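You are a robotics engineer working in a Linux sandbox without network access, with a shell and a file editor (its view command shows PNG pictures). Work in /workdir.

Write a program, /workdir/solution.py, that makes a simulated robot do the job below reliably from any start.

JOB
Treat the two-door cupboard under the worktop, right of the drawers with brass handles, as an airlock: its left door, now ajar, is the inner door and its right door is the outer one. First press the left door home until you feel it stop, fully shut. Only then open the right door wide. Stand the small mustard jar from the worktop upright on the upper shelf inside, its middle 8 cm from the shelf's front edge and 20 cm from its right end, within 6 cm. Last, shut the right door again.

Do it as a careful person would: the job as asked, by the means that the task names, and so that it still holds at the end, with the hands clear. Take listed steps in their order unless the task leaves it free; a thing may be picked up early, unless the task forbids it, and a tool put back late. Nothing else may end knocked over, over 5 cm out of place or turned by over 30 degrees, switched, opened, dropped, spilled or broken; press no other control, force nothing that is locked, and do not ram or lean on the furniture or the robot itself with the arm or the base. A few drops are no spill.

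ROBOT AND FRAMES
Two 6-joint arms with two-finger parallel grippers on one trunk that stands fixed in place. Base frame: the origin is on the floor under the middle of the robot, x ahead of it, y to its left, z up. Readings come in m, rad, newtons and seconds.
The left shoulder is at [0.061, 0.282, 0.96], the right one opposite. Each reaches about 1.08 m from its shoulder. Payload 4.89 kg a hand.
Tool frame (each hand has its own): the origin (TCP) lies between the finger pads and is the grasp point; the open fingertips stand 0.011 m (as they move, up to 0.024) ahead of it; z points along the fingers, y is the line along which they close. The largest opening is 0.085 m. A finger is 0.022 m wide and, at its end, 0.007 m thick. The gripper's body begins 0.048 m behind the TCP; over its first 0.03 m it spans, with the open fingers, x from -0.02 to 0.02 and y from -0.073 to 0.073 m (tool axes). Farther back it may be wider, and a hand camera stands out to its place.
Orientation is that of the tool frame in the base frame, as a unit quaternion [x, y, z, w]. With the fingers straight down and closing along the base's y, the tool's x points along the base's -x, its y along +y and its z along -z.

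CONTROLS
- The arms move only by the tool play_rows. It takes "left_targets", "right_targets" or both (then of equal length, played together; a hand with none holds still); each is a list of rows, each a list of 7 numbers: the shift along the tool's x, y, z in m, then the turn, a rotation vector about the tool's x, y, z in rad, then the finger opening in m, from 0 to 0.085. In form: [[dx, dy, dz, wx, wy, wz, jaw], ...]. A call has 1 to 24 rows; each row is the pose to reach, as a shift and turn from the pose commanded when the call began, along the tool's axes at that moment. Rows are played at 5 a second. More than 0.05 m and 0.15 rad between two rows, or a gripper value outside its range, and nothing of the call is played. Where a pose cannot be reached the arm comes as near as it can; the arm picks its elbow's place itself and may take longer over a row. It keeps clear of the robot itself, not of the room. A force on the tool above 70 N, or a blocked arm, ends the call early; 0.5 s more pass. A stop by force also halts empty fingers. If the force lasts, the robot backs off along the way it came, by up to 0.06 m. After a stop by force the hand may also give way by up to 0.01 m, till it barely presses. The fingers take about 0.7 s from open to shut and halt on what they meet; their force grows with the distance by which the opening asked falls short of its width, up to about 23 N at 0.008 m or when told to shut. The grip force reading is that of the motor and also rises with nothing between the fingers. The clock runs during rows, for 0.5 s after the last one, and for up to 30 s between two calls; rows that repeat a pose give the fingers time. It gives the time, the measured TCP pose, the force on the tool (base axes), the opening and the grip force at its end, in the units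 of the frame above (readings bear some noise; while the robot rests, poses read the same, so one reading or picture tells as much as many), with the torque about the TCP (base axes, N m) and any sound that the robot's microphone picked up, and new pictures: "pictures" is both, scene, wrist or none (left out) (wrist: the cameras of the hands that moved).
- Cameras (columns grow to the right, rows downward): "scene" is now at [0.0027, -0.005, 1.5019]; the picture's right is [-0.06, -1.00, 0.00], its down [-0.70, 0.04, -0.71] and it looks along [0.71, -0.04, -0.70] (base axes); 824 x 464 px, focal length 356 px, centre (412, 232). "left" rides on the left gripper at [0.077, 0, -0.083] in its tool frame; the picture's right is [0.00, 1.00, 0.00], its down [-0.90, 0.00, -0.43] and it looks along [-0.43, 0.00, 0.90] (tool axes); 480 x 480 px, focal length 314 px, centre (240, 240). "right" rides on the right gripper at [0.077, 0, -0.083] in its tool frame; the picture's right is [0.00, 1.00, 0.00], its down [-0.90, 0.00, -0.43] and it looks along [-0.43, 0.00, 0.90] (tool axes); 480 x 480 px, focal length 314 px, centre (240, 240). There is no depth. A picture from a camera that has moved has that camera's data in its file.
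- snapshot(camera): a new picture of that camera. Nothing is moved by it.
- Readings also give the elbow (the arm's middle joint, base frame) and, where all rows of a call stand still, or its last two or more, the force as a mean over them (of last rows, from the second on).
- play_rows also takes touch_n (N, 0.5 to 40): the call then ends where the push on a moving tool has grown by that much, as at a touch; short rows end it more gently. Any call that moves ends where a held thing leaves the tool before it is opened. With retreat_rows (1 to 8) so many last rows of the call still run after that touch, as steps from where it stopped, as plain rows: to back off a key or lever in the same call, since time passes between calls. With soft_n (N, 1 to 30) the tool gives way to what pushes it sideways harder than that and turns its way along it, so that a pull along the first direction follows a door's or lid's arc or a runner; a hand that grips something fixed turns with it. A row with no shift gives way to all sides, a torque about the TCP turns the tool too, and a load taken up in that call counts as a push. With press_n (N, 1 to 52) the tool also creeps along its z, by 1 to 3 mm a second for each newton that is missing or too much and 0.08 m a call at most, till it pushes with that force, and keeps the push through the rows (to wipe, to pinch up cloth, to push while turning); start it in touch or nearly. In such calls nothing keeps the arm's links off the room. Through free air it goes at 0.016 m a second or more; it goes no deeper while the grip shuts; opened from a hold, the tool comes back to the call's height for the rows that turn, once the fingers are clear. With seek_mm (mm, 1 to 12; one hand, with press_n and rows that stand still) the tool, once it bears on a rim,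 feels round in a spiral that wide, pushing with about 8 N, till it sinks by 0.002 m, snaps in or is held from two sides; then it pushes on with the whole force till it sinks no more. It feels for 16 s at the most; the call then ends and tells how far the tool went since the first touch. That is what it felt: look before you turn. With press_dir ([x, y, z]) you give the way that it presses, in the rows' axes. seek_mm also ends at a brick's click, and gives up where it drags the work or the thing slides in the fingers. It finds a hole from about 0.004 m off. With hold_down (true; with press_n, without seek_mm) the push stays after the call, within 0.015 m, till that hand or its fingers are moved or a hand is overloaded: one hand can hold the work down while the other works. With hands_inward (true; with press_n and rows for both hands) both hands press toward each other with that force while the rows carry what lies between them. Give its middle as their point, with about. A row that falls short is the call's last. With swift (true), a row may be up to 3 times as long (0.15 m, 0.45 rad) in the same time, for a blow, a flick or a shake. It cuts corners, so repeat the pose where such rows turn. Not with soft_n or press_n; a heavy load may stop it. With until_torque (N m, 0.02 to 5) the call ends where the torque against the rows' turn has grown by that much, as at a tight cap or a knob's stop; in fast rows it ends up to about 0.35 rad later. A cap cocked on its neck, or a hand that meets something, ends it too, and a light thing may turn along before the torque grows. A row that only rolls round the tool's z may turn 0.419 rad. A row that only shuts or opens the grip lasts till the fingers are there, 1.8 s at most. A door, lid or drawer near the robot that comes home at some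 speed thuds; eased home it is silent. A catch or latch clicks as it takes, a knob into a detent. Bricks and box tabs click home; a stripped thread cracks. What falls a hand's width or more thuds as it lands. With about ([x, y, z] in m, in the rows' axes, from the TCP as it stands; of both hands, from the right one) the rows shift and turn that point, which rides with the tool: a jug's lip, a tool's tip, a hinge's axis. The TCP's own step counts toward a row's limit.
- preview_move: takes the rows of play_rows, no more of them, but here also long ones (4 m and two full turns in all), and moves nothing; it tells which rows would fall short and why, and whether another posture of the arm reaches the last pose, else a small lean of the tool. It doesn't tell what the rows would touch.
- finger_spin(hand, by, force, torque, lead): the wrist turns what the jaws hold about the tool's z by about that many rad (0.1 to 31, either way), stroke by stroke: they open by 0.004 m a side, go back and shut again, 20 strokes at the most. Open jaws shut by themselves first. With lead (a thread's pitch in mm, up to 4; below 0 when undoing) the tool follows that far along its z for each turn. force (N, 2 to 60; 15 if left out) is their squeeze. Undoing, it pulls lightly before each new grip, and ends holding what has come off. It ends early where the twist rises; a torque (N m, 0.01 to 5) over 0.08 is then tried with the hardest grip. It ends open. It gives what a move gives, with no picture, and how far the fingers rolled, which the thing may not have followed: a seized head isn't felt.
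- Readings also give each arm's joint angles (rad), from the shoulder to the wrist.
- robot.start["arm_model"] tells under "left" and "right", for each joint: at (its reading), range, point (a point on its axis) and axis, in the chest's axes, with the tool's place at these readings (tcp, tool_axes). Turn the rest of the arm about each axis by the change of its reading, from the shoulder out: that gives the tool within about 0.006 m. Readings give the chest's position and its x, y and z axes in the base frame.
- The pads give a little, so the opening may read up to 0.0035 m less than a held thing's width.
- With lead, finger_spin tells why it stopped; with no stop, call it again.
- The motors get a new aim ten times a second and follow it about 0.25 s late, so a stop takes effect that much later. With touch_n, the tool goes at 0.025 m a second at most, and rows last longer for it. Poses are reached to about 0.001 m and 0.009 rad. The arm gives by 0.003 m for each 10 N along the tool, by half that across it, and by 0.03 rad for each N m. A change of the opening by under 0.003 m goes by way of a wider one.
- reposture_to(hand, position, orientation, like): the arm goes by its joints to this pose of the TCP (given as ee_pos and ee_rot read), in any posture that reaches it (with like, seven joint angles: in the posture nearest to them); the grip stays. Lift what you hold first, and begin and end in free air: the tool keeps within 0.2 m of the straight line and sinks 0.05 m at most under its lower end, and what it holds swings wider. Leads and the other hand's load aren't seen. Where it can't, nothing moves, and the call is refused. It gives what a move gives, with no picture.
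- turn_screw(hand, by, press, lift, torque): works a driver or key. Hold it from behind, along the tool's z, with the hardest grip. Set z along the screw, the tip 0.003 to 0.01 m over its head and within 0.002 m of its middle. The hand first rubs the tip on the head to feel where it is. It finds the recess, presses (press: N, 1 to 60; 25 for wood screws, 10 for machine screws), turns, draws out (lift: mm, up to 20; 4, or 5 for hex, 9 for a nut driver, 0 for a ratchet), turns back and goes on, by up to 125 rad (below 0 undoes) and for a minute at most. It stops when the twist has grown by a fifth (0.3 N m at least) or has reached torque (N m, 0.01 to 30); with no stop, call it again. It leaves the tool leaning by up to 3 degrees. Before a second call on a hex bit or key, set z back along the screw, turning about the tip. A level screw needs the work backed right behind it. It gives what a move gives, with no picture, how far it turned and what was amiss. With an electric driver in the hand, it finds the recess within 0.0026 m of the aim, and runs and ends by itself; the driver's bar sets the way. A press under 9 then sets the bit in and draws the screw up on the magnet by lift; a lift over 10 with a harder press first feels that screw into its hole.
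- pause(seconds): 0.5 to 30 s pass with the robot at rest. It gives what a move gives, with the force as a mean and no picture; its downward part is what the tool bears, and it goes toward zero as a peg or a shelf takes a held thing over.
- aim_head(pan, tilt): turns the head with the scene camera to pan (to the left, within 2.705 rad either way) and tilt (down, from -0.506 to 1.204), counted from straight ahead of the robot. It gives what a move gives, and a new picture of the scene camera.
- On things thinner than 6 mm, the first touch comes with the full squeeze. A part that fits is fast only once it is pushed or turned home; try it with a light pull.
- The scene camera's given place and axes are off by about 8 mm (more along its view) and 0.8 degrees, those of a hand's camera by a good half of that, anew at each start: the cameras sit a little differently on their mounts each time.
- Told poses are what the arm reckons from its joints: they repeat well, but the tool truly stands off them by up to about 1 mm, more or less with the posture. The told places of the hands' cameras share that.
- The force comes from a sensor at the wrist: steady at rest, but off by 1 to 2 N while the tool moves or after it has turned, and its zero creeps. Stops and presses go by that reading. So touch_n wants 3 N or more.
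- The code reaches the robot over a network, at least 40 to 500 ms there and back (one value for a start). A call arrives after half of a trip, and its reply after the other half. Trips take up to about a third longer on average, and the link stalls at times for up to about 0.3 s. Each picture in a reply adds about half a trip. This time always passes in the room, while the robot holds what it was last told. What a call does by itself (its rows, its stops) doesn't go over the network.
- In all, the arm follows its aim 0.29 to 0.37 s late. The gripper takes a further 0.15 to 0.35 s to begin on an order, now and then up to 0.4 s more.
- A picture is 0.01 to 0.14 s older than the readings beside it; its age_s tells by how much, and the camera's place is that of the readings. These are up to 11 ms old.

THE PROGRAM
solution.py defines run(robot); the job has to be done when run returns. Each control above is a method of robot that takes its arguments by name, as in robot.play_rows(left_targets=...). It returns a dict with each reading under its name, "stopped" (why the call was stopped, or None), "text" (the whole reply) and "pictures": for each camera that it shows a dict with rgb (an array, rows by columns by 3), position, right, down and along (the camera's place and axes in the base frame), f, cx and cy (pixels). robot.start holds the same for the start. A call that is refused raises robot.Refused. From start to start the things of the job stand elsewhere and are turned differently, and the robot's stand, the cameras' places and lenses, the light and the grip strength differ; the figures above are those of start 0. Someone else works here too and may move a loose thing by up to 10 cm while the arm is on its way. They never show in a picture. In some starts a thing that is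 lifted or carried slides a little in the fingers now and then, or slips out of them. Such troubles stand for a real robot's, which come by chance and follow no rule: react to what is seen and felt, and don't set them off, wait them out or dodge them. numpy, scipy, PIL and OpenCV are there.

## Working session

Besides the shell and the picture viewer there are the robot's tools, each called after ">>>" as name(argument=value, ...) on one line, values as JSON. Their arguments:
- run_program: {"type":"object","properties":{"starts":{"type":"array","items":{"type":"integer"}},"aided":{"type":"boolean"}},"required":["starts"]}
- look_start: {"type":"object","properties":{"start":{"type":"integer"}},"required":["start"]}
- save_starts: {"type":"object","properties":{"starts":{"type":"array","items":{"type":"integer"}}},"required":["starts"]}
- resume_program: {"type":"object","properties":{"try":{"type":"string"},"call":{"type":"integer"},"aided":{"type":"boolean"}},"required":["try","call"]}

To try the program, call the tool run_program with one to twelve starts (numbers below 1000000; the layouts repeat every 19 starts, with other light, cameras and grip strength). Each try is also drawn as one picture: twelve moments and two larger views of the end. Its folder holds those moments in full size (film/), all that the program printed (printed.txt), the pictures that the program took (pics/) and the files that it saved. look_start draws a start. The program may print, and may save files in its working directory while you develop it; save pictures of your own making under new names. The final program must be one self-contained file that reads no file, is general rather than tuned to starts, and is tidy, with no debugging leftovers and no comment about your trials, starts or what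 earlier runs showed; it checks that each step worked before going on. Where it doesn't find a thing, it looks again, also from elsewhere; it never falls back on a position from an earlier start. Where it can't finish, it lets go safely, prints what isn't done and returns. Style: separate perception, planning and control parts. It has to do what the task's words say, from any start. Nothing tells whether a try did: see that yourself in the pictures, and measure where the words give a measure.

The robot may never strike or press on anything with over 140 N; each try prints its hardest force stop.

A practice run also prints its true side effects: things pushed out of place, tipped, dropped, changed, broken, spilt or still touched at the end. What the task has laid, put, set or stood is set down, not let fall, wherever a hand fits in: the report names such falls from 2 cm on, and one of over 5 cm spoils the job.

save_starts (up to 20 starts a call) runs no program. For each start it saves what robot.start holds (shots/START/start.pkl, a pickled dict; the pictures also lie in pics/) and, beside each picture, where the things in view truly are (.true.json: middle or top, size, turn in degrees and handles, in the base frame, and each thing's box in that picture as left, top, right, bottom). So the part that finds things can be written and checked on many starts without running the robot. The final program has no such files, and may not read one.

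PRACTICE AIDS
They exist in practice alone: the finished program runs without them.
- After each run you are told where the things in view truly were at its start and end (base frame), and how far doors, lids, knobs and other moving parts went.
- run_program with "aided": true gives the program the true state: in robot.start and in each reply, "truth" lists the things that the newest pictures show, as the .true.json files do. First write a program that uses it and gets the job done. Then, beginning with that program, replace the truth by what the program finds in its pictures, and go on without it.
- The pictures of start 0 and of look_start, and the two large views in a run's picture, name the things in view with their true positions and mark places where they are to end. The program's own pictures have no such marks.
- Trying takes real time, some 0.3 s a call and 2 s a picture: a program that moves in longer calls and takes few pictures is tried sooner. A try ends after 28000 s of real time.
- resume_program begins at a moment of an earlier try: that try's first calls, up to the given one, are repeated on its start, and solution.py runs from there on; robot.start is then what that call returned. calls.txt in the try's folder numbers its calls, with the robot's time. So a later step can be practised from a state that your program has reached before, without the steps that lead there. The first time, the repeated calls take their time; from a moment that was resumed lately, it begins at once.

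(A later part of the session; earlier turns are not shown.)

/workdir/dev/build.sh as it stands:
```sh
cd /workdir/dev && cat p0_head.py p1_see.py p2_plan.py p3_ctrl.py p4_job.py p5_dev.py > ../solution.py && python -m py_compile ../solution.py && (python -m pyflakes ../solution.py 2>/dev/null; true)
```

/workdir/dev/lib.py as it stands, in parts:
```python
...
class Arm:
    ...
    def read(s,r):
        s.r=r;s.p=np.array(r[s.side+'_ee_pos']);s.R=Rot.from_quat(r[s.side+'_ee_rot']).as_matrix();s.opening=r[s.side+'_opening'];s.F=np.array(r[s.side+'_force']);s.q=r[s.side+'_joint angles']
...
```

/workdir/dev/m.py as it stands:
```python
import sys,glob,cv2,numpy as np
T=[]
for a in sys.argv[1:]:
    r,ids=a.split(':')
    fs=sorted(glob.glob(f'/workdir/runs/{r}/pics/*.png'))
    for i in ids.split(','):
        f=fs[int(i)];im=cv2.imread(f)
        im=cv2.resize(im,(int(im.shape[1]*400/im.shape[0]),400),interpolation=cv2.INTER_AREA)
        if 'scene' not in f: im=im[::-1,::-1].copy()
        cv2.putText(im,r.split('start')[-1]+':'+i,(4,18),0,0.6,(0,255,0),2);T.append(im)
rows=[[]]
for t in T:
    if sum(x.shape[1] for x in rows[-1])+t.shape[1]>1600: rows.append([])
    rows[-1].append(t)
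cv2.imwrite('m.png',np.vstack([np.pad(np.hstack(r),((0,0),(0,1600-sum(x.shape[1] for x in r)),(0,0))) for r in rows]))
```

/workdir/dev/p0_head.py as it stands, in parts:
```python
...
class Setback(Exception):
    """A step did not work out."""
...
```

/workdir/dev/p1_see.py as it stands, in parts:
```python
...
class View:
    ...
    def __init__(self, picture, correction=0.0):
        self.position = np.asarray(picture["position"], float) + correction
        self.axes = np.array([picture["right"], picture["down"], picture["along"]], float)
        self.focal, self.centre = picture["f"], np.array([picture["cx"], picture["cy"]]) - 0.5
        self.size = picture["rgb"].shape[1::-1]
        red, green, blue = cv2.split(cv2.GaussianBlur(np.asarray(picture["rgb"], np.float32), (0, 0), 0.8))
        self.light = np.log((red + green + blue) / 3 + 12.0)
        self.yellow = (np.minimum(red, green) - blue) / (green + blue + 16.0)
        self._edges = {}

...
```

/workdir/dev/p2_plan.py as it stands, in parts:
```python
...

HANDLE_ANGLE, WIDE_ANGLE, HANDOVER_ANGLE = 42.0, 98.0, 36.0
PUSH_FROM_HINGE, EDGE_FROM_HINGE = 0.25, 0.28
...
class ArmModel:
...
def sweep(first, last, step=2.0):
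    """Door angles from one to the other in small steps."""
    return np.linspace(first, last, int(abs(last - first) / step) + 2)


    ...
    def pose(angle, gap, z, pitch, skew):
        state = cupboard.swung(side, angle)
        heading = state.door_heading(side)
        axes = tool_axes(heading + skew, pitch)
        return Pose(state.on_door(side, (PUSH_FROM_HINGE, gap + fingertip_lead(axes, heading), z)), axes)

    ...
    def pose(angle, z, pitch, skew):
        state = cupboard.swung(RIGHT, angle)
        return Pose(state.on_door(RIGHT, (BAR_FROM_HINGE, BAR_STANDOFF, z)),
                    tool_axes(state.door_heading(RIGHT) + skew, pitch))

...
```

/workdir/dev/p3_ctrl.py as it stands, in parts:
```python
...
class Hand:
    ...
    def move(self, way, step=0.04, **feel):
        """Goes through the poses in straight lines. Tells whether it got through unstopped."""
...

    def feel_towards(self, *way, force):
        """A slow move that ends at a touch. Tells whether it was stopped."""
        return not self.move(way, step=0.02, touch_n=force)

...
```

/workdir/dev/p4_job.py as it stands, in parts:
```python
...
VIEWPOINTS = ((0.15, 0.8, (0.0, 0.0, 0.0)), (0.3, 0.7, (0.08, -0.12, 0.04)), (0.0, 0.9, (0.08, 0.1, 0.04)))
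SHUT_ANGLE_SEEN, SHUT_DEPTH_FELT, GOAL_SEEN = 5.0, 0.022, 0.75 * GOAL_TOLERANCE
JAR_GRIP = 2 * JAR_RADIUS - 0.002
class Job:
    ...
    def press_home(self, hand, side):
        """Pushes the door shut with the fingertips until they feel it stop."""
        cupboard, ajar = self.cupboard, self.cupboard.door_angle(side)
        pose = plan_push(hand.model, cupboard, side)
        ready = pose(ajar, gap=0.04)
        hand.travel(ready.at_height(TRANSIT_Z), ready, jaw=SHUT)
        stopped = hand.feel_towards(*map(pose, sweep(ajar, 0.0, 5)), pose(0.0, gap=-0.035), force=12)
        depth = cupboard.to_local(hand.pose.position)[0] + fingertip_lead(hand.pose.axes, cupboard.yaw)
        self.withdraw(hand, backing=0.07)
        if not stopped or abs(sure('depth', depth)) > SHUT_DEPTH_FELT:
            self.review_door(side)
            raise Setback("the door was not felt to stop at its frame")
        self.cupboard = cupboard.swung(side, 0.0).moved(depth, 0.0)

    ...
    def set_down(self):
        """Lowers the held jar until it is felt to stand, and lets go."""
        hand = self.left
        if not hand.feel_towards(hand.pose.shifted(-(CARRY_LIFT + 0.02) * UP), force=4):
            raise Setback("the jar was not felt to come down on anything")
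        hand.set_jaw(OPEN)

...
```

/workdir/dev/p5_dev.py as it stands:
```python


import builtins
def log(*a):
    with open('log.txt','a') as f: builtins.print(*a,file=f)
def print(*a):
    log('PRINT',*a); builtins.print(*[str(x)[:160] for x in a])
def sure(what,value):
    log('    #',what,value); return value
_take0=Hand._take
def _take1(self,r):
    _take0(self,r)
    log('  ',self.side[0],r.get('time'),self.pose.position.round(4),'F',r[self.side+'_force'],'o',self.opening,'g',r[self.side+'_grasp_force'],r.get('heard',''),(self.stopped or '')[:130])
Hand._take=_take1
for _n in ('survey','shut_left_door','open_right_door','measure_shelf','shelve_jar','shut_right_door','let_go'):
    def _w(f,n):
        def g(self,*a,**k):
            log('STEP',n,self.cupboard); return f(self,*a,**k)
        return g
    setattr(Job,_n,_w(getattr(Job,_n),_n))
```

```bash
cd /workdir/dev && for n in 21 22; do echo == $n; sed -n '/STEP shelve/,/STEP shut_right/p' ../runs/009_start$n/log.txt | grep -v '# plan' | sed 's/np.float32//g;s/Cupboard.*//' | cut -c1-130 | head -42; done; grep -h '# angle' ../runs/009_start2[46]/log.txt ../runs/009_start32/log.txt; ls ../runs/009_start21/pics/*.png | sed 's#.*/##' | cat -n | awk '{printf "%d:%s ", $1-1, $2}' | cut -c1-700
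```

```text
== 21
STEP shelve_jar 
   l 81.0 [0.4381 0.4792 1.1187] F [1.1, -0.6, -0.2] o 0.0852 g 0.2  
    TRUE scene [0.847, 0.17, 0.943] 0
    TRUE left [0.847, 0.17, 0.943] 0
    # jar (array([0.8667, 0.166 , 0.9442]), (0.64), (0.69))
   l 86.2 [0.7676 0.1662 1.0661] F [0.8, 1.1, 0.5] o 0.0852 g 0.3  
    TRUE left [0.847, 0.17, 0.943] 0
    # jar (array([0.8435, 0.1695, 0.9442]), (0.63), (0.53))
   l 88.3 [0.7715 0.17   1.0075] F [0.7, 1.4, -0.3] o 0.0852 g 0.1  
    TRUE left [0.847, 0.17, 0.943] 0
    # jar (array([0.832 , 0.1673, 0.9442]), (0.48), (0.49))
   l 93.1 [0.84   0.1693 0.9466] F [-0.2, -0.2, -0.2] o 0.0852 g 0.1  
   l 95.4 [0.84   0.1694 0.9468] F [-0.3, -0.3, 0.0] o 0.0588 g 38.9  
   l 96.9 [0.8408 0.1692 0.9935] F [0.2, 0.3, -3.7] o 0.0588 g 38.6  
   l 99.8 [ 0.7745 -0.0327  0.9938] F [0.7, 0.7, -0.4] o 0.0 g 30.8  
PRINT Trying to stand the jar on the shelf: the jar is not held by its body.
STEP let_go 
   l 101.8 [ 0.7745 -0.0325  0.9937] F [0.3, 0.8, -0.7] o 0.0848 g 0.0  
   l 103.4 [ 0.7213 -0.0412  1.0385] F [0.0, 1.0, -0.8] o 0.0848 g 0.1  
STEP shelve_jar 
   l 107.2 [0.4403 0.4798 1.1199] F [0.2, -1.9, 0.8] o 0.0848 g 0.1  
    TRUE scene [0.908, 0.093, 0.93] 90
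    TRUE left [0.908, 0.093, 0.93] 90
    # jar (array([1.0644, 0.2813, 0.9442]), (0.07), (0.46))
    # jar (array([0.9059, 0.6025, 0.9442]), (0.21), (0.57))
   l 112.3 [0.8052 0.6029 1.0672] F [0.0, -0.6, 0.7] o 0.0848 g 0.1  
    TRUE left [0.908, 0.093, 0.93] 90
    # jar (array([1.0069, 0.6111, 0.9442]), (0.18), (0.29))
   l 115.4 [0.5199 0.3605 1.1597] F [0.3, -2.1, 0.5] o 0.0848 g 0.0  
    TRUE scene [0.908, 0.093, 0.93] 90
    TRUE left [0.908, 0.093, 0.93] 90
    # jar (array([1.0697, 0.2811, 0.9442]), (0.14), (0.43))
    # jar (array([0.9975, 0.2953, 0.9442]), (0.09), (0.36))
   l 119.5 [0.5202 0.5806 1.161 ] F [0.1, -2.4, 1.0] o 0.0848 g 0.1  
    TRUE scene [0.908, 0.093, 0.93] 90
    TRUE left [0.908, 0.093, 0.93] 90
    # jar (array([1.0653, 0.2843, 0.9442]), (0.1), (0.44))
    # jar (array([0.81  , 0.7532, 0.9442]), (0.13), (0.16))
PRINT Trying to stand the jar on the shelf: the jar is not seen standing anywhere.
STEP let_go 
STEP shelve_jar 
   l 123.4 [0.4401 0.4797 1.119 ] F [0.5, -1.8, 0.8] o 0.0848 g 0.0  
== 22
STEP shelve_jar 
   l 80.2 [0.439  0.4794 1.1196] F [1.4, -0.3, 0.2] o 0.0851 g 0.1  
    TRUE scene [0.894, 0.121, 0.943] 0
    TRUE left [0.894, 0.121, 0.943] 0
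    # jar (array([0.9132, 0.1331, 0.9442]), (0.44), (0.62))
   l 86.0 [0.8119 0.1332 1.068 ] F [0.7, -0.2, -0.8] o 0.0851 g 0.0  
    TRUE left [0.894, 0.121, 0.943] 0
    # jar (array([0.8915, 0.1216, 0.9442]), (0.65), (0.51))
   l 88.9 [0.82   0.12   1.0053] F [-0.4, -0.4, -0.6] o 0.0851 g 0.1  
    TRUE left [0.894, 0.121, 0.943] 0
    # jar (array([0.9025, 0.1215, 0.9442]), (0.63), (0.3))
   l 93.4 [0.8889 0.1215 0.9478] F [-0.5, -0.3, -0.5] o 0.0851 g 0.1  
   l 95.7 [0.8889 0.1215 0.9478] F [-0.3, -0.4, -0.4] o 0.0592 g 38.9  
   l 97.0 [0.8886 0.1213 0.9932] F [-0.5, 0.2, -3.4] o 0.0592 g 38.2  
   l 99.3 [ 0.8254 -0.0288  0.9942] F [-0.3, -0.6, -3.6] o 0.0592 g 38.7  
   l 106.0 [ 0.8563 -0.0282  0.6111] F [-0.2, 0.3, 1.7] o 0.0496 g 38.8  
PRINT Trying to stand the jar on the shelf: the left hand did not arrive (out of reach).
STEP let_go 
   l 106.9 [ 0.8562 -0.0282  0.6111] F [-0.7, 0.6, 1.9] o 0.0496 g 39.0  
   l 108.0 [ 0.8563 -0.0282  0.6112] F [-0.2, 0.0, 1.9] o 0.0496 g 38.2  stopped in row 1 (left hand): the force on the tool chang
   l 109.5 [ 0.8562 -0.0282  0.6112] F [-0.2, -0.1, 0.2] o 0.0851 g 0.1  
   l 110.4 [ 0.8562 -0.0282  0.6112] F [0.1, -0.4, 0.4] o 0.0851 g 0.0  
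   l 114.3 [ 0.6759 -0.0368  1.0198] F [0.0, -0.6, 0.6] o 0.0851 g 0.1  
STEP shelve_jar 
   l 115.2 [ 0.6757 -0.029   1.02  ] F [0.1, -0.1, 0.2] o 0.0851 g 0.0  
   l 117.1 [ 0.6755 -0.0287  0.82  ] F [2.0, 0.4, 1.4] o 0.0851 g 0.0  
    TRUE left [0.842, -0.031, 0.563] 0
    # jar (array([ 0.8432, -0.0306,  0.5615]), (0.71), (0.8))
   l 118.9 [ 0.7417 -0.031   0.6866] F [1.5, 0.0, 1.0] o 0.0851 g 0.1  
    TRUE left [0.842, -0.031, 0.563] 0
    # jar (array([ 0.8437, -0.0304,  0.5615]), (0.72), (0.61))
   l 120.9 [ 0.7723 -0.0307  0.6238] F [-0.2, -0.6, 0.8] o 0.0851 g 0.1  
    TRUE left [0.842, -0.031, 0.563] 0
    # jar (array([ 0.8607, -0.0308,  0.5615]), (0.56), (0.29))
   l 125.5 [ 0.8412 -0.0298  0.5652] F [-0.1, 0.2, -0.2] o 0.0851 g 0.0  
   l 127.6 [ 0.8409 -0.0304  0.5656] F [0.7, -0.3, 0.1] o 0.0595 g 38.9  
   l 128.9 [ 0.8407 -0.0299  0.6093] F [1.2, 0.0, -3.2] o 0.0595 g 38.7  
   l 130.2 [ 0.8907 -0.0287  0.6113] F [-0.4, 0.8, -3.5] o 0.0595 g 39.0  
   l 133.1 [ 0.8921 -0.0291  0.5658] F [0.4, -0.4, -3.2] o 0.0595 g 38.2  stopped in row 4 (left hand): the force on the tool chan
   l 134.6 [ 0.8917 -0.0289  0.5659] F [0.2, -0.6, 0.3] o 0.0848 g 0.1  
   l 136.3 [ 0.8237 -0.0402  0.6231] F [0.3, -0.5, 0.1] o 0.0848 g 0.0  
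    TRUE left [0.893, -0.029, 0.563] 0
    # angle 4.5
    # angle 0.0
    # angle 42.0
    # angle 0.5
    # angle 0.0
    # angle 0.5
    # angle 2.0
0:000_left.png 1:000_right.png 2:000_scene.png 3:003_scene.png 4:004_scene.png 5:005_left.png 6:006_right.png 7:015_right.png 8:038_left.png 9:040_left.png 10:044_scene.png 11:045_scene.png 12:046_left.png 13:048_left.png 14:051_left.png 15:062_scene.png 16:063_scene.png 17:064_left.png 18:066_left.png 19:069_scene.png 20:070_scene.png 21:071_left.png 22:073_scene.png 23:074_scene.png 24:075_left.png 25:077_scene.png 26:078_scene.png 27:079_left.png 28:081_left.png 29:084_scene.png 30:085_scene.png 31:086_left.png 32:088_scene.png 33:089_scene.png 34:090_left.png 35:092_scene.png 36:093_scene.png 37:094_left.png 38:096_left.png 39:098_scene.png 40:099_scene.png 41:100_left.png 42:102_scene.p
```

```bash
cd /workdir/dev && sed -i 's/SHUT_ANGLE_SEEN, SHUT_DEPTH_FELT, GOAL_SEEN = 5.0/SHUT_ANGLE_SEEN, SHUT_DEPTH_FELT, GOAL_SEEN = 8.0/' p4_job.py && sh build.sh && python m.py 009_start21:16,17,21,18
```

```text
(no output)
```

View /workdir/dev/m.png

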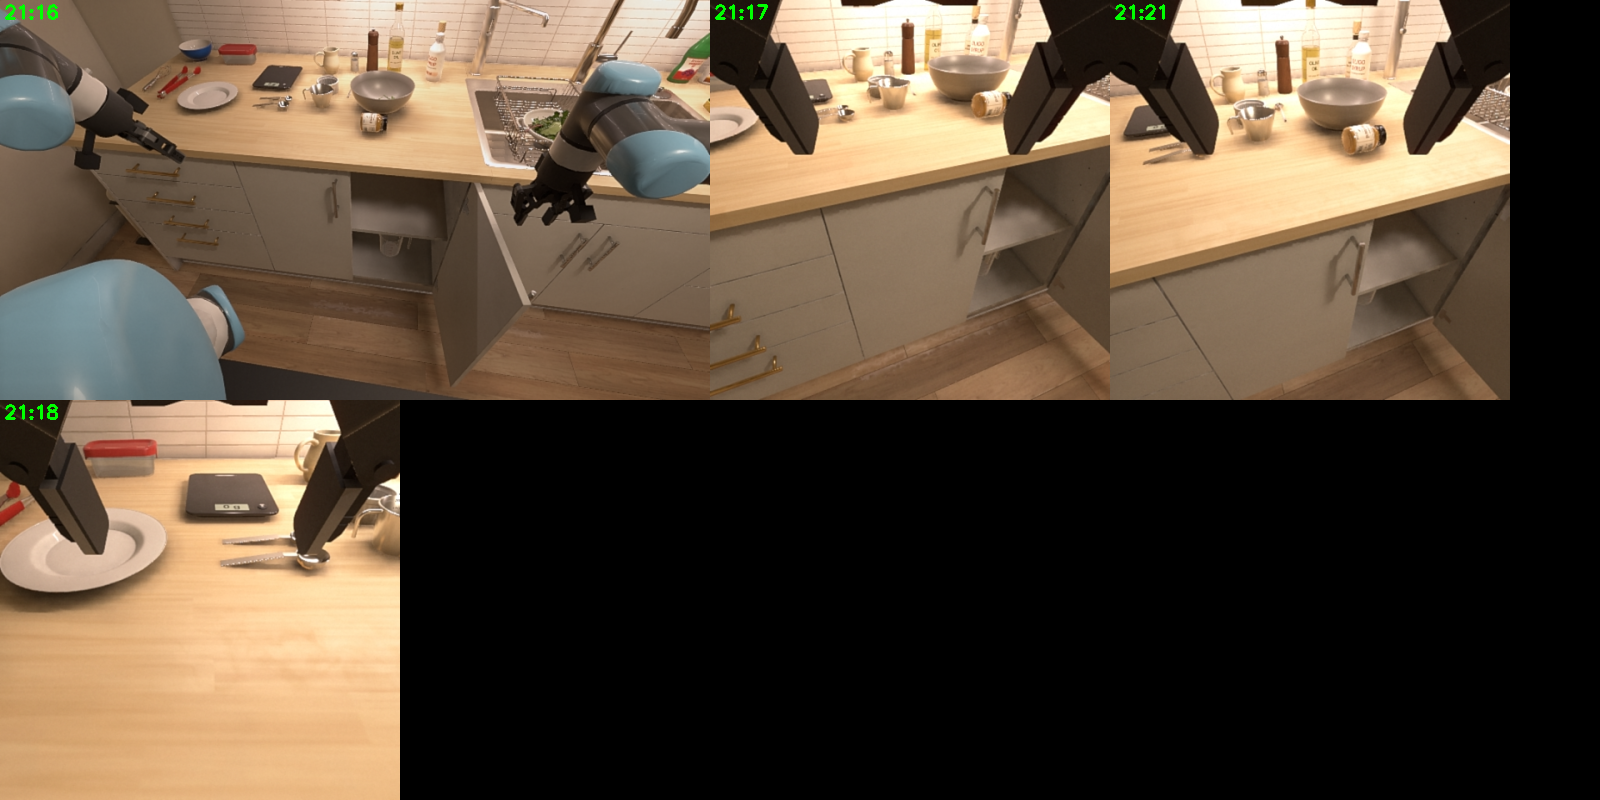

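>>> run_program(starts=[33,35,36,37,1001,1002,1003,1004,1005,1006,1007,1008])

```text
start 33: the program ran to its end; ended at 160 s after 66 calls; force stops 0; side effects: none; picture: runs/010_start33/film.png
truly, at the start (base frame, m): left crockery cupboard door middle [0.625, 0.408, 0.511], turned to 20.0 degrees (shut 0.0, open 108.0); right crockery cupboard door middle [0.694, 0.001, 0.511], turned to 0.0 degrees (shut 0.0, open 108.0); mustard jar middle [0.822, 0.253, 0.943], turned -106.0 degrees; lid middle [0.822, 0.253, 0.983], turned -106.0 degrees; wire hook hanger middle [0.798, -0.299, 0.945], turned -90.0 degrees
truly, at the end (base frame, m): left crockery cupboard door middle [0.694, 0.399, 0.511], turned to -0.0 degrees (shut 0.0, open 108.0); right crockery cupboard door middle [0.694, 0.001, 0.511], turned to -0.0 degrees (shut 0.0, open 108.0); wire hook hanger middle [0.798, -0.299, 0.945], turned -90.0 degrees; pak choi leaf middle [0.793, -0.439, 0.957], turned 76.0 degrees; cress leaf middle [0.802, -0.402, 0.953], turned -53.0 degrees; radish sprout middle [0.831, -0.36, 0.967], turned -68.0 degrees; pak choi leaf middle [0.803, -0.46, 0.965], turned -164.0 degrees; cress sprig middle [0.813, -0.423, 0.949], turned -80.0 degrees; lettuce leaf middle [0.832, -0.401, 0.967], turned 70.0 degrees; cress sprig middle [0.839, -0.382, 0.966], turned 171.0 degrees; cress sprig middle [0.824, -0.449, 0.982], turned 50.0 degrees
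truly, parts that move: left crockery cupboard door turns from 0 (shut) to 108 (open) degrees: 20 at the start, -0 to 20 on the way, -0 at the end; right crockery cupboard door turns from 0 (shut) to 108 (open) degrees: 0 at the start, 0 to 97.5 on the way, -0 at the end; kitchen scale tare button slides from 0 (shut) to 2 (open) mm: -0 at the start, -0 to -0 on the way, -0 at the end
Done: the jar stands on the upper shelf and both doors are shut.

start 35: the program ran to its end; ended at 159 s after 66 calls; force stops 0; side effects: none; picture: runs/010_start35/film.png
truly, at the start (base frame, m): left crockery cupboard door middle [0.625, 0.408, 0.511], turned to 20.0 degrees (shut 0.0, open 108.0); right crockery cupboard door middle [0.694, 0.001, 0.511], turned to 0.0 degrees (shut 0.0, open 108.0); mustard jar middle [0.889, 0.27, 0.943], turned -172.0 degrees; lid middle [0.889, 0.27, 0.983], turned -172.0 degrees
truly, at the end (base frame, m): left crockery cupboard door middle [0.694, 0.399, 0.511], turned to -0.0 degrees (shut 0.0, open 108.0); right crockery cupboard door middle [0.694, 0.001, 0.511], turned to -0.0 degrees (shut 0.0, open 108.0); wire hook hanger middle [0.798, -0.299, 0.945], turned -90.0 degrees; pak choi leaf middle [0.793, -0.439, 0.957], turned 76.0 degrees; cress leaf middle [0.802, -0.402, 0.953], turned -53.0 degrees; radish sprout middle [0.831, -0.36, 0.967], turned -68.0 degrees; pak choi leaf middle [0.803, -0.46, 0.965], turned -164.0 degrees; cress sprig middle [0.813, -0.423, 0.949], turned -80.0 degrees; lettuce leaf middle [0.832, -0.401, 0.967], turned 70.0 degrees; cress sprig middle [0.839, -0.382, 0.966], turned 171.0 degrees; cress sprig middle [0.824, -0.449, 0.982], turned 50.0 degrees
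truly, parts that move: left crockery cupboard door turns from 0 (shut) to 108 (open) degrees: 20 at the start, -0 to 20 on the way, -0 at the end; right crockery cupboard door turns from 0 (shut) to 108 (open) degrees: 0 at the start, 0 to 97.7 on the way, -0 at the end; kitchen scale tare button slides from 0 (shut) to 2 (open) mm: -0 at the start, -0 to -0 on the way, -0 at the end
Done: the jar stands on the upper shelf and both doors are shut.

start 36: the program ran to its end; ended at 173 s after 66 calls; force stops 0; side effects: none; picture: runs/010_start36/film.png
truly, at the start (base frame, m): left crockery cupboard door middle [0.725, 0.408, 0.511], turned to 20.0 degrees (shut 0.0, open 108.0); right crockery cupboard door middle [0.794, 0.001, 0.511], turned to 0.0 degrees (shut 0.0, open 108.0); mustard jar middle [0.896, 0.17, 0.943], turned -131.0 degrees; lid middle [0.896, 0.17, 0.983], turned -131.0 degrees; wire hook hanger middle [0.898, -0.299, 0.945], turned -90.0 degrees
truly, at the end (base frame, m): left crockery cupboard door middle [0.794, 0.399, 0.511], turned to -0.0 degrees (shut 0.0, open 108.0); right crockery cupboard door middle [0.794, 0.001, 0.511], turned to -0.0 degrees (shut 0.0, open 108.0)
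truly, parts that move: left crockery cupboard door turns from 0 (shut) to 108 (open) degrees: 20 at the start, -0 to 20 on the way, -0 at the end; right crockery cupboard door turns from 0 (shut) to 108 (open) degrees: 0 at the start, 0 to 97.8 on the way, -0 at the end
Done: the jar stands on the upper shelf and both doors are shut.

start 37: the program ran to its end; ended at 190 s after 82 calls; force stops 0; side effects: none; picture: runs/010_start37/film.png
truly, at the start (base frame, m): left crockery cupboard door middle [0.725, 0.308, 0.511], turned to 20.0 degrees (shut 0.0, open 108.0); right crockery cupboard door middle [0.794, -0.099, 0.511], turned to 0.0 degrees (shut 0.0, open 108.0); mustard jar middle [0.893, 0.099, 0.943], turned 41.0 degrees; top crockery cupboard shelf top [1.082, 0.1, 0.52], turned -90.0 degrees; wire hook hanger middle [0.898, -0.4, 0.945], turned -90.0 degrees; lid middle [0.893, 0.099, 0.983], turned 41.0 degrees
truly, at the end (base frame, m): left crockery cupboard door middle [0.794, 0.299, 0.511], turned to -0.0 degrees (shut 0.0, open 108.0); right crockery cupboard door middle [0.794, -0.099, 0.511], turned to -0.0 degrees (shut 0.0, open 108.0)
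truly, parts that move: left crockery cupboard door turns from 0 (shut) to 108 (open) degrees: 20 at the start, -0 to 20 on the way, -0 at the end; right crockery cupboard door turns from 0 (shut) to 108 (open) degrees: 0 at the start, 0 to 98 on the way, -0 at the end
Trying to stand the jar on the shelf: the jar is not held by its body.
Done: the jar stands on the upper shelf and both doors are shut.

start 1001: the program ran to its end; ended at 172 s after 66 calls; force stops 0; side effects: none; picture: runs/010_start1001/film.png
truly, at the start (base frame, m): left crockery cupboard door middle [0.725, 0.358, 0.511], turned to 20.0 degrees (shut 0.0, open 108.0); right crockery cupboard door middle [0.794, -0.049, 0.511], turned to 0.0 degrees (shut 0.0, open 108.0); mustard jar middle [0.922, 0.247, 0.943], turned -72.0 degrees; lid middle [0.922, 0.247, 0.983], turned -72.0 degrees; wire hook hanger middle [0.898, -0.35, 0.945], turned -90.0 degrees
truly, at the end (base frame, m): left crockery cupboard door middle [0.794, 0.349, 0.511], turned to -0.0 degrees (shut 0.0, open 108.0); right crockery cupboard door middle [0.794, -0.049, 0.511], turned to -0.0 degrees (shut 0.0, open 108.0)
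truly, parts that move: left crockery cupboard door turns from 0 (shut) to 108 (open) degrees: 20 at the start, -0 to 20 on the way, -0 at the end; right crockery cupboard door turns from 0 (shut) to 108 (open) degrees: 0 at the start, 0 to 97.8 on the way, -0 at the end
Done: the jar stands on the upper shelf and both doors are shut.

start 1002: the program ran to its end; ended at 165 s after 66 calls; force stops 0; side effects: none; picture: runs/010_start1002/film.png
truly, at the start (base frame, m): left crockery cupboard door middle [0.625, 0.408, 0.511], turned to 20.0 degrees (shut 0.0, open 108.0); right crockery cupboard door middle [0.694, 0.001, 0.511], turned to 0.0 degrees (shut 0.0, open 108.0); mustard jar middle [0.822, 0.253, 0.943], turned -106.0 degrees; lid middle [0.822, 0.253, 0.983], turned -106.0 degrees; big measuring spoon middle [0.965, 0.552, 0.909], turned -90.0 degrees; steel measuring cup middle [1.01, 0.376, 0.932], turned -90.0 degrees
truly, at the end (base frame, m): left crockery cupboard door middle [0.694, 0.399, 0.511], turned to -0.0 degrees (shut 0.0, open 108.0); right crockery cupboard door middle [0.694, 0.001, 0.511], turned to -0.0 degrees (shut 0.0, open 108.0); wire hook hanger middle [0.798, -0.299, 0.945], turned -90.0 degrees; pak choi leaf middle [0.793, -0.439, 0.957], turned 76.0 degrees; cress leaf middle [0.802, -0.402, 0.953], turned -53.0 degrees; radish sprout middle [0.831, -0.36, 0.967], turned -68.0 degrees; pak choi leaf middle [0.803, -0.46, 0.965], turned -164.0 degrees; lettuce leaf middle [0.832, -0.401, 0.967], turned 70.0 degrees; cress sprig middle [0.839, -0.382, 0.966], turned 171.0 degrees; cress sprig middle [0.824, -0.449, 0.982], turned 50.0 degrees
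truly, parts that move: left crockery cupboard door turns from 0 (shut) to 108 (open) degrees: 20 at the start, -0 to 20 on the way, -0 at the end; right crockery cupboard door turns from 0 (shut) to 108 (open) degrees: 0 at the start, 0 to 97.7 on the way, -0 at the end; kitchen scale tare button slides from 0 (shut) to 2 (open) mm: -0 at the start, -0 to -0 on the way, -0 at the end
Done: the jar stands on the upper shelf and both doors are shut.

start 1003: the program ran to its end; ended at 180 s after 66 calls; force stops 0; side effects: none; picture: runs/010_start1003/film.png
truly, at the start (base frame, m): left crockery cupboard door middle [0.575, 0.458, 0.511], turned to 20.0 degrees (shut 0.0, open 108.0); right crockery cupboard door middle [0.644, 0.051, 0.511], turned to 0.0 degrees (shut 0.0, open 108.0); mustard jar middle [0.793, 0.303, 0.943], turned 93.0 degrees; wire hook hanger middle [0.748, -0.249, 0.945], turned -90.0 degrees; radish sprout middle [0.781, -0.31, 0.967], turned -68.0 degrees; cress sprig middle [0.789, -0.332, 0.966], turned 171.0 degrees; cress leaf middle [0.752, -0.352, 0.953], turned -53.0 degrees; cress leaf middle [0.776, -0.339, 0.943], turned -116.0 degrees; lettuce leaf middle [0.782, -0.351, 0.967], turned 70.0 degrees; cress leaf middle [0.81, -0.309, 0.953], turned -4.0 degrees; pak choi leaf middle [0.743, -0.389, 0.957], turned 76.0 degrees; cress sprig middle [0.763, -0.373, 0.949], turned -80.0 degrees; cress sprig middle [0.816, -0.328, 0.954], turned -47.0 degrees; cress sprig middle [0.802, -0.362, 0.986], turned -74.0 degrees; radish sprout middle [0.754, -0.396, 0.972], turned -169.0 degrees; cress sprig middle [0.781, -0.379, 0.96], turned -90.0 degrees
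truly, at the end (base frame, m): left crockery cupboard door middle [0.644, 0.449, 0.511], turned to -0.0 degrees (shut 0.0, open 108.0); right crockery cupboard door middle [0.644, 0.051, 0.511], turned to -0.0 degrees (shut 0.0, open 108.0); wire hook hanger middle [0.748, -0.249, 0.945], turned -90.0 degrees; pak choi leaf middle [0.743, -0.389, 0.957], turned 76.0 degrees; cress leaf middle [0.752, -0.352, 0.953], turned -53.0 degrees; radish sprout middle [0.754, -0.396, 0.972], turned -169.0 degrees; pak choi leaf middle [0.753, -0.41, 0.965], turned -164.0 degrees; cress sprig middle [0.763, -0.373, 0.949], turned -80.0 degrees; cress sprig middle [0.774, -0.399, 0.982], turned 50.0 degrees; lettuce leaf middle [0.782, -0.351, 0.967], turned 70.0 degrees; radish sprout middle [0.781, -0.31, 0.967], turned -68.0 degrees; cress leaf middle [0.768, -0.389, 0.957], turned -144.0 degrees; cress leaf middle [0.776, -0.339, 0.943], turned -116.0 degrees; cress sprig middle [0.789, -0.332, 0.966], turned 171.0 degrees; cress sprig middle [0.781, -0.379, 0.96], turned -90.0 degrees; cress leaf middle [0.775, -0.418, 0.98], turned -160.0 degrees
truly, parts that move: left crockery cupboard door turns from 0 (shut) to 108 (open) degrees: 20 at the start, -0 to 20 on the way, -0 at the end; right crockery cupboard door turns from 0 (shut) to 108 (open) degrees: 0 at the start, 0 to 97.4 on the way, -0 at the end
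Done: the jar stands on the upper shelf and both doors are shut.

start 1004: the program ran to its end; ended at 156 s after 66 calls; force stops 0; side effects: none; picture: runs/010_start1004/film.png
truly, at the start (base frame, m): left crockery cupboard door middle [0.625, 0.408, 0.511], turned to 20.0 degrees (shut 0.0, open 108.0); right crockery cupboard door middle [0.694, 0.001, 0.511], turned to 0.0 degrees (shut 0.0, open 108.0); mustard jar middle [0.889, 0.27, 0.943], turned -172.0 degrees; wire hook hanger middle [0.798, -0.3, 0.945], turned -90.0 degrees; radish sprout middle [0.831, -0.36, 0.967], turned -68.0 degrees; cress leaf middle [0.802, -0.402, 0.953], turned -53.0 degrees; cress sprig middle [0.839, -0.382, 0.966], turned 171.0 degrees; lettuce leaf middle [0.832, -0.401, 0.967], turned 70.0 degrees; pak choi leaf middle [0.793, -0.439, 0.957], turned 76.0 degrees; lid middle [0.889, 0.27, 0.983], turned -172.0 degrees; cress leaf middle [0.86, -0.359, 0.953], turned -4.0 degrees; radish sprout middle [0.804, -0.446, 0.972], turned -169.0 degrees; cress leaf middle [0.865, -0.375, 0.955], turned 66.0 degrees; cress sprig middle [0.852, -0.412, 0.986], turned -74.0 degrees; cress sprig middle [0.831, -0.429, 0.96], turned -90.0 degrees; cress sprig middle [0.823, -0.45, 0.982], turned 50.0 degrees
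truly, at the end (base frame, m): left crockery cupboard door middle [0.694, 0.399, 0.511], turned to -0.0 degrees (shut 0.0, open 108.0); right crockery cupboard door middle [0.694, 0.001, 0.511], turned to -0.0 degrees (shut 0.0, open 108.0); wire hook hanger middle [0.798, -0.3, 0.945], turned -90.0 degrees; pak choi leaf middle [0.793, -0.439, 0.957], turned 76.0 degrees; cress leaf middle [0.802, -0.402, 0.953], turned -53.0 degrees; radish sprout middle [0.831, -0.36, 0.967], turned -68.0 degrees; pak choi leaf middle [0.803, -0.461, 0.965], turned -164.0 degrees; lettuce leaf middle [0.832, -0.401, 0.967], turned 70.0 degrees; cress sprig middle [0.839, -0.382, 0.966], turned 171.0 degrees; cress sprig middle [0.823, -0.45, 0.982], turned 50.0 degrees
truly, parts that move: left crockery cupboard door turns from 0 (shut) to 108 (open) degrees: 20 at the start, -0 to 20 on the way, -0 at the end; right crockery cupboard door turns from 0 (shut) to 108 (open) degrees: 0 at the start, 0 to 97.8 on the way, -0 at the end; kitchen scale tare button slides from 0 (shut) to 2 (open) mm: -0 at the start, -0 to -0 on the way, -0 at the end
Done: the jar stands on the upper shelf and both doors are shut.

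start 1005: the program ran to its end; ended at 161 s after 66 calls; force stops 0; side effects: none; picture: runs/010_start1005/film.png
truly, at the start (base frame, m): left crockery cupboard door middle [0.725, 0.408, 0.511], turned to 20.0 degrees (shut 0.0, open 108.0); right crockery cupboard door middle [0.794, 0.001, 0.511], turned to 0.0 degrees (shut 0.0, open 108.0); mustard jar middle [0.896, 0.17, 0.943], turned -131.0 degrees; top crockery cupboard shelf top [1.082, 0.2, 0.52], turned -90.0 degrees; lid middle [0.896, 0.17, 0.983], turned -131.0 degrees; wire hook hanger middle [0.898, -0.299, 0.945], turned -90.0 degrees
truly, at the end (base frame, m): left crockery cupboard door middle [0.794, 0.399, 0.511], turned to -0.0 degrees (shut 0.0, open 108.0); right crockery cupboard door middle [0.794, 0.001, 0.511], turned to -0.0 degrees (shut 0.0, open 108.0)
truly, parts that move: left crockery cupboard door turns from 0 (shut) to 108 (open) degrees: 20 at the start, -0 to 20 on the way, -0 at the end; right crockery cupboard door turns from 0 (shut) to 108 (open) degrees: 0 at the start, 0 to 97.4 on the way, -0 at the end
Done: the jar stands on the upper shelf and both doors are shut.

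start 1006: the program ran to its end; ended at 174 s after 66 calls; force stops 0; side effects: none; picture: runs/010_start1006/film.png
truly, at the start (base frame, m): left crockery cupboard door middle [0.725, 0.308, 0.511], turned to 20.0 degrees (shut 0.0, open 108.0); right crockery cupboard door middle [0.794, -0.099, 0.511], turned to 0.0 degrees (shut 0.0, open 108.0); mustard jar middle [0.893, 0.099, 0.943], turned 41.0 degrees; wire hook hanger middle [0.898, -0.4, 0.945], turned -90.0 degrees; lid middle [0.893, 0.099, 0.983], turned 41.0 degrees
truly, at the end (base frame, m): left crockery cupboard door middle [0.794, 0.299, 0.511], turned to -0.0 degrees (shut 0.0, open 108.0); right crockery cupboard door middle [0.794, -0.099, 0.511], turned to -0.0 degrees (shut 0.0, open 108.0)
truly, parts that move: left crockery cupboard door turns from 0 (shut) to 108 (open) degrees: 20 at the start, -0 to 20 on the way, -0 at the end; right crockery cupboard door turns from 0 (shut) to 108 (open) degrees: 0 at the start, 0 to 98.6 on the way, -0 at the end
Done: the jar stands on the upper shelf and both doors are shut.

start 1007: the program ran to its end; ended at 163 s after 66 calls; force stops 1, the hardest at 70 N; side effects: none; picture: runs/010_start1007/film.png
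truly, at the start (base frame, m): left crockery cupboard door middle [0.725, 0.358, 0.511], turned to 20.0 degrees (shut 0.0, open 108.0); right crockery cupboard door middle [0.794, -0.049, 0.511], turned to 0.0 degrees (shut 0.0, open 108.0); mustard jar middle [1.015, 0.189, 0.943], turned -92.0 degrees
truly, at the end (base frame, m): left crockery cupboard door middle [0.794, 0.349, 0.511], turned to -0.0 degrees (shut 0.0, open 108.0); right crockery cupboard door middle [0.794, -0.049, 0.511], turned to -0.0 degrees (shut 0.0, open 108.0)
truly, parts that move: left crockery cupboard door turns from 0 (shut) to 108 (open) degrees: 20 at the start, -0 to 20 on the way, -0 at the end; right crockery cupboard door turns from 0 (shut) to 108 (open) degrees: 0 at the start, 0 to 98.3 on the way, -0 at the end
Done: the jar stands on the upper shelf and both doors are shut.

start 1008: the program ran to its end; ended at 150 s after 66 calls; force stops 0; side effects: none; picture: runs/010_start1008/film.png
truly, at the start (base frame, m): left crockery cupboard door middle [0.625, 0.408, 0.511], turned to 20.0 degrees (shut 0.0, open 108.0); right crockery cupboard door middle [0.694, 0.001, 0.511], turned to 0.0 degrees (shut 0.0, open 108.0); mustard jar middle [0.794, 0.264, 0.943], turned -113.0 degrees; lid middle [0.794, 0.264, 0.983], turned -113.0 degrees; big measuring spoon middle [0.965, 0.552, 0.909], turned -90.0 degrees
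truly, at the end (base frame, m): left crockery cupboard door middle [0.694, 0.399, 0.511], turned to -0.0 degrees (shut 0.0, open 108.0); right crockery cupboard door middle [0.694, 0.001, 0.511], turned to -0.0 degrees (shut 0.0, open 108.0); wire hook hanger middle [0.798, -0.3, 0.945], turned -90.0 degrees; cress leaf middle [0.802, -0.402, 0.953], turned -53.0 degrees; radish sprout middle [0.831, -0.36, 0.967], turned -68.0 degrees; pak choi leaf middle [0.803, -0.461, 0.965], turned -164.0 degrees; cress sprig middle [0.812, -0.423, 0.949], turned -80.0 degrees; lettuce leaf middle [0.832, -0.401, 0.967], turned 70.0 degrees; cress sprig middle [0.839, -0.382, 0.966], turned 171.0 degrees; cress sprig middle [0.823, -0.45, 0.982], turned 50.0 degrees
truly, parts that move: left crockery cupboard door turns from 0 (shut) to 108 (open) degrees: 20 at the start, -0 to 20 on the way, -0 at the end; right crockery cupboard door turns from 0 (shut) to 108 (open) degrees: 0 at the start, 0 to 97 on the way, -0 at the end
Done: the jar stands on the upper shelf and both doors are shut.
```

```bash
cd /workdir/dev && python rep.py 010; sed -n '/STEP shelve/,/STEP shut_right/p' ../runs/010_start37/log.txt | grep -v '# plan' | sed 's/np.float32//g;s/Cupboard.*//' | cut -c1-130 | head -24; echo; grep -B2 -A2 'stopped' ../runs/010_start1007/log.txt | cut -c1-230
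```

```text
33 14 set [-3. -2.] z-0 o 57.6-57.6 cup -0 1 yaw -0.3 shelf 35 520 p 0.58 c 0.46 d 0.56 s 0.52 jar 0.50/0.70 0.59/0.56 0.54/0.73 0.53/0.31 d17,3 seen [15.  1.] setbacks 0
35 16 set [-3. -4.] z1 o 58.1-59.2 cup -1 -1 yaw -0.5 shelf 36 518 p 0.65 c 0.46 d 0.56 s 0.63 jar 0.53/0.74 0.65/0.64 0.63/0.71 0.47/0.40 d14,1 seen [ 9. -1.] setbacks 0
36 17 set [-5. -1.] z0 o 58.4-58.7 cup -1 -0 yaw -0.3 shelf 34 519 p 0.44 c 0.44 d 0.53 s 0.55 jar 0.32/0.35 0.46/0.40 0.53/0.38 0.48/0.31 d17,3 seen [14.  3.] setbacks 0
37 18 set [-6. -0.] z-1 o 50.6-58.2 cup -1 -0 yaw -0.1 shelf 29 519 p 0.59 c 0.45 d 0.55 s 0.48 jar 0.62/0.75 0.84/0.51 0.49/0.45 0.30/0.30 d12,16 seen [-20.   2.] setbacks 1
1001 13 set [-5. -1.] z0 o 58.4-58.4 cup -1 1 yaw -0.3 shelf 35 517 p 0.53 c 0.46 d 0.55 s 0.55 jar 0.53/0.70 0.66/0.57 0.60/0.51 0.52/0.46 d16,1 seen [6. 1.] setbacks 0
1002 14 set [-3. -1.] z-0 o 57.7-57.7 cup -0 1 yaw -0.2 shelf 33 519 p 0.60 c 0.45 d 0.57 s 0.56 jar 0.49/0.64 0.58/0.57 0.54/0.64 0.60/0.23 d26,2 seen [27.  5.] setbacks 0
1003 15 set [-4. -1.] z0 o 59.6-59.6 cup -0 0 yaw -0.5 shelf 35 520 p 0.63 c 0.45 d 0.56 s 0.53 jar 0.65/0.68 0.67/0.54 0.57/0.64 0.50/0.38 d26,5 seen [9. 2.] setbacks 0
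1004 16 set [-7.  2.] z0 o 59.2-59.2 cup 0 1 yaw 0.0 shelf 29 519 p 0.51 c 0.45 d 0.57 s 0.51 jar 0.59/0.69 0.63/0.62 0.56/0.60 0.48/0.26 d17,3 seen [8. 6.] setbacks 0
1005 17 set [-3. -4.] z-0 o 57.6-58.4 cup -1 -0 yaw -0.7 shelf 37 518 p 0.40 c 0.41 d 0.55 s 0.52 jar 0.42/0.43 0.49/0.42 0.61/0.33 0.52/0.36 d26,11 seen [17. -1.] setbacks 0
1006 18 set [-13.  -3.] z-0 o 58.5-58.5 cup -0 -3 yaw -0.1 shelf 35 518 p 0.50 c 0.44 d 0.51 s 0.54 jar 0.59/0.69 0.69/0.53 0.70/0.47 0.56/0.45 d15,3 seen [-2. -2.] setbacks 0
1007 0 set [-7. -2.] z1 o 59.6-59.6 cup 0 -1 yaw 0.0 shelf 32 518 p 0.45 c 0.43 d 0.53 s 0.53 jar 0.53/0.70 0.60/0.55 0.61/0.52 0.47/0.34 d10,1 seen [8. 1.] setbacks 0
1008 1 set [-4. -1.] z1 o 58.3-59.2 cup -1 2 yaw -0.7 shelf 36 517 p 0.54 c 0.46 d 0.53 s 0.59 jar 0.64/0.73 0.68/0.52 0.50/0.50 0.55/0.38 d13,3 seen [21.  3.] setbacks 0
STEP shelve_jar 
   l 83.7 [0.4429 0.4805 1.119 ] F [-1.0, -0.7, 0.8] o 0.0848 g 0.0  
    # jar (array([0.8954, 0.0869, 0.9442]), (0.62), (0.75))
   l 89.0 [0.7945 0.0872 1.0663] F [0.8, -1.5, 1.1] o 0.0848 g 0.1  
    # jar (array([0.8908, 0.0982, 0.9442]), (0.84), (0.51))
   l 91.1 [0.8192 0.0986 1.0053] F [1.7, -0.4, -0.3] o 0.0848 g 0.0  
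    # jar (array([0.8751, 0.0954, 0.9442]), (0.49), (0.45))
   l 95.7 [0.8881 0.0984 0.9484] F [0.6, -0.2, -0.1] o 0.0848 g 0.0  
   l 98.0 [0.8882 0.0985 0.9484] F [-0.1, 0.1, -0.1] o 0.0582 g 39.7  
   l 99.4 [0.8877 0.0989 0.9951] F [0.1, 3.7, 3.0] o 0.0528 g 3.8  
PRINT Trying to stand the jar on the shelf: the jar is not held by its body.
STEP let_go 
   l 101.0 [0.8873 0.098  0.9955] F [-0.3, 2.5, 2.7] o 0.0506 g 36.9  
   l 102.2 [0.8872 0.0983 0.9954] F [0.4, 1.8, 0.8] o 0.0506 g 36.8  stopped in row 1 (left hand): the force on the tool changed b
   l 103.7 [0.8874 0.0975 0.9954] F [0.0, 0.6, 0.3] o 0.0851 g 0.1  
   l 104.7 [0.8874 0.0975 0.9954] F [-0.2, 0.8, 0.0] o 0.0851 g 0.1  
   l 106.3 [0.8335 0.098  1.0397] F [0.1, -0.2, 0.3] o 0.0851 g 0.0  
STEP shelve_jar 
   l 109.9 [0.441  0.4802 1.1184] F [-3.0, 0.0, 1.8] o 0.0851 g 0.1  
    # jar (array([0.8978, 0.0902, 0.9442]), (0.66), (0.74))
   l 115.3 [0.7981 0.0906 1.0694] F [-0.9, -0.5, 1.9] o 0.0851 g 0.2  
    # jar (array([0.8968, 0.1024, 0.9442]), (0.85), (0.49))
   l 117.4 [0.825  0.1034 1.0067] F [-0.2, 0.2, 0.4] o 0.0851 g 0.0  
    # jar (array([0.879 , 0.1002, 0.9442]), (0.51), (0.46))

    # plan ('push the door', (0.75, 42, 0), np.float64(0.049))
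   l 13.0 [0.634  0.3301 0.7491] F [-0.3, 0.3, 1.0] o 0.0 g 22.1  
   l 19.5 [0.7599 0.2938 0.7504] F [-1.3, 0.6, -1.2] o 0.0 g 18.5 click stopped in row 13 (left hand): the force on the tool changed by as much as was asked; the commanded pose now lies on the row's lin
   l 22.3 [0.668  0.2938 1.0196] F [0.6, -0.2, -1.3] o 0.0 g 21.5  
    # depth 0.007287075910559378
--
   l 102.2 [ 0.8259 -0.0315  0.9937] F [-0.1, -0.2, -2.9] o 0.0596 g 26.7  
   l 107.2 [ 0.8918 -0.0312  0.6095] F [0.5, 0.0, -3.7] o 0.0596 g 26.6  
   l 110.0 [ 0.8918 -0.0316  0.5688] F [-0.8, 0.8, -1.6] o 0.0596 g 26.7  stopped in row 4 (left hand): the force on the tool changed by as much as was asked; the commanded pose now lies on the row's line
   l 111.7 [ 0.8918 -0.0316  0.5689] F [-1.6, 0.5, -0.1] o 0.0851 g 0.1  
   l 113.5 [ 0.8262 -0.0429  0.6228] F [0.0, 1.0, 0.0] o 0.0851 g 0.1  
--
    # plan ('push the door', (0.75, 42, 0), np.float64(0.049))
   r 145.2 [ 0.5858 -0.0856  0.7503] F [-2.7, 4.3, -0.3] o 0.0 g 21.9  
   r 154.1 [7.596e-01 4.000e-04 7.498e-01] F [-0.5, -0.5, 0.5] o 0.0 g 21.7 click stopped in row 11 (right hand): the force on the tool passed its limit at 70 N (the readings are from after the stop); the command
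   r 156.7 [6.752e-01 3.000e-04 1.020e+00] F [-0.1, -0.3, -0.1] o 0.0 g 22.0  
    # depth -0.00036765202714542783
```

```bash
cd /workdir/dev && python - <<'EOF'
s=open('p3_ctrl.py').read()
s=s.replace('''    def feel_towards(self, *way, force):
        """A slow move that ends at a touch. Tells whether it was stopped."""
        return not self.move(way, step=0.02, touch_n=force)''','''    def feel_towards(self, *way, force, step=0.005):
        """A slow move that ends at a touch, the more gently the shorter its steps. Tells whether it was stopped."""
        return not self.move(way, step, touch_n=force)''')
open('p3_ctrl.py','w').write(s)
s=open('p4_job.py').read()
s=s.replace('''        stopped = hand.feel_towards(*map(pose, sweep(ajar, 0.0, 5)), pose(0.0, gap=-0.035), force=12)
''','''        stopped = (hand.feel_towards(*map(pose, sweep(ajar, min(ajar, NEARLY_SHUT_ANGLE), 5)), force=12, step=0.02)
                   or hand.feel_towards(pose(0.0), pose(0.0, gap=-0.035), force=12, step=0.0015))
''')
s=s.replace("force=4):\n            raise Setback(\"the jar was not felt","force=4, step=0.003):\n            raise Setback(\"the jar was not felt")
open('p4_job.py','w').write(s)
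s=open('p2_plan.py').read()
s=s.replace("HANDLE_ANGLE, WIDE_ANGLE, HANDOVER_ANGLE = 42.0, 98.0, 36.0","HANDLE_ANGLE, WIDE_ANGLE, HANDOVER_ANGLE, NEARLY_SHUT_ANGLE = 42.0, 98.0, 36.0, 4.0")
open('p2_plan.py','w').write(s)
s=open('p5_dev.py').read()
s=s.replace("(self.stopped or '')[:130])","(self.stopped or '')[:130])\n    if self.stopped: log('    TEXT',r['text'][:700].replace(chr(10),' | '))")
open('p5_dev.py','w').write(s)
EOF
sh build.sh
```

```text
(no output)
```

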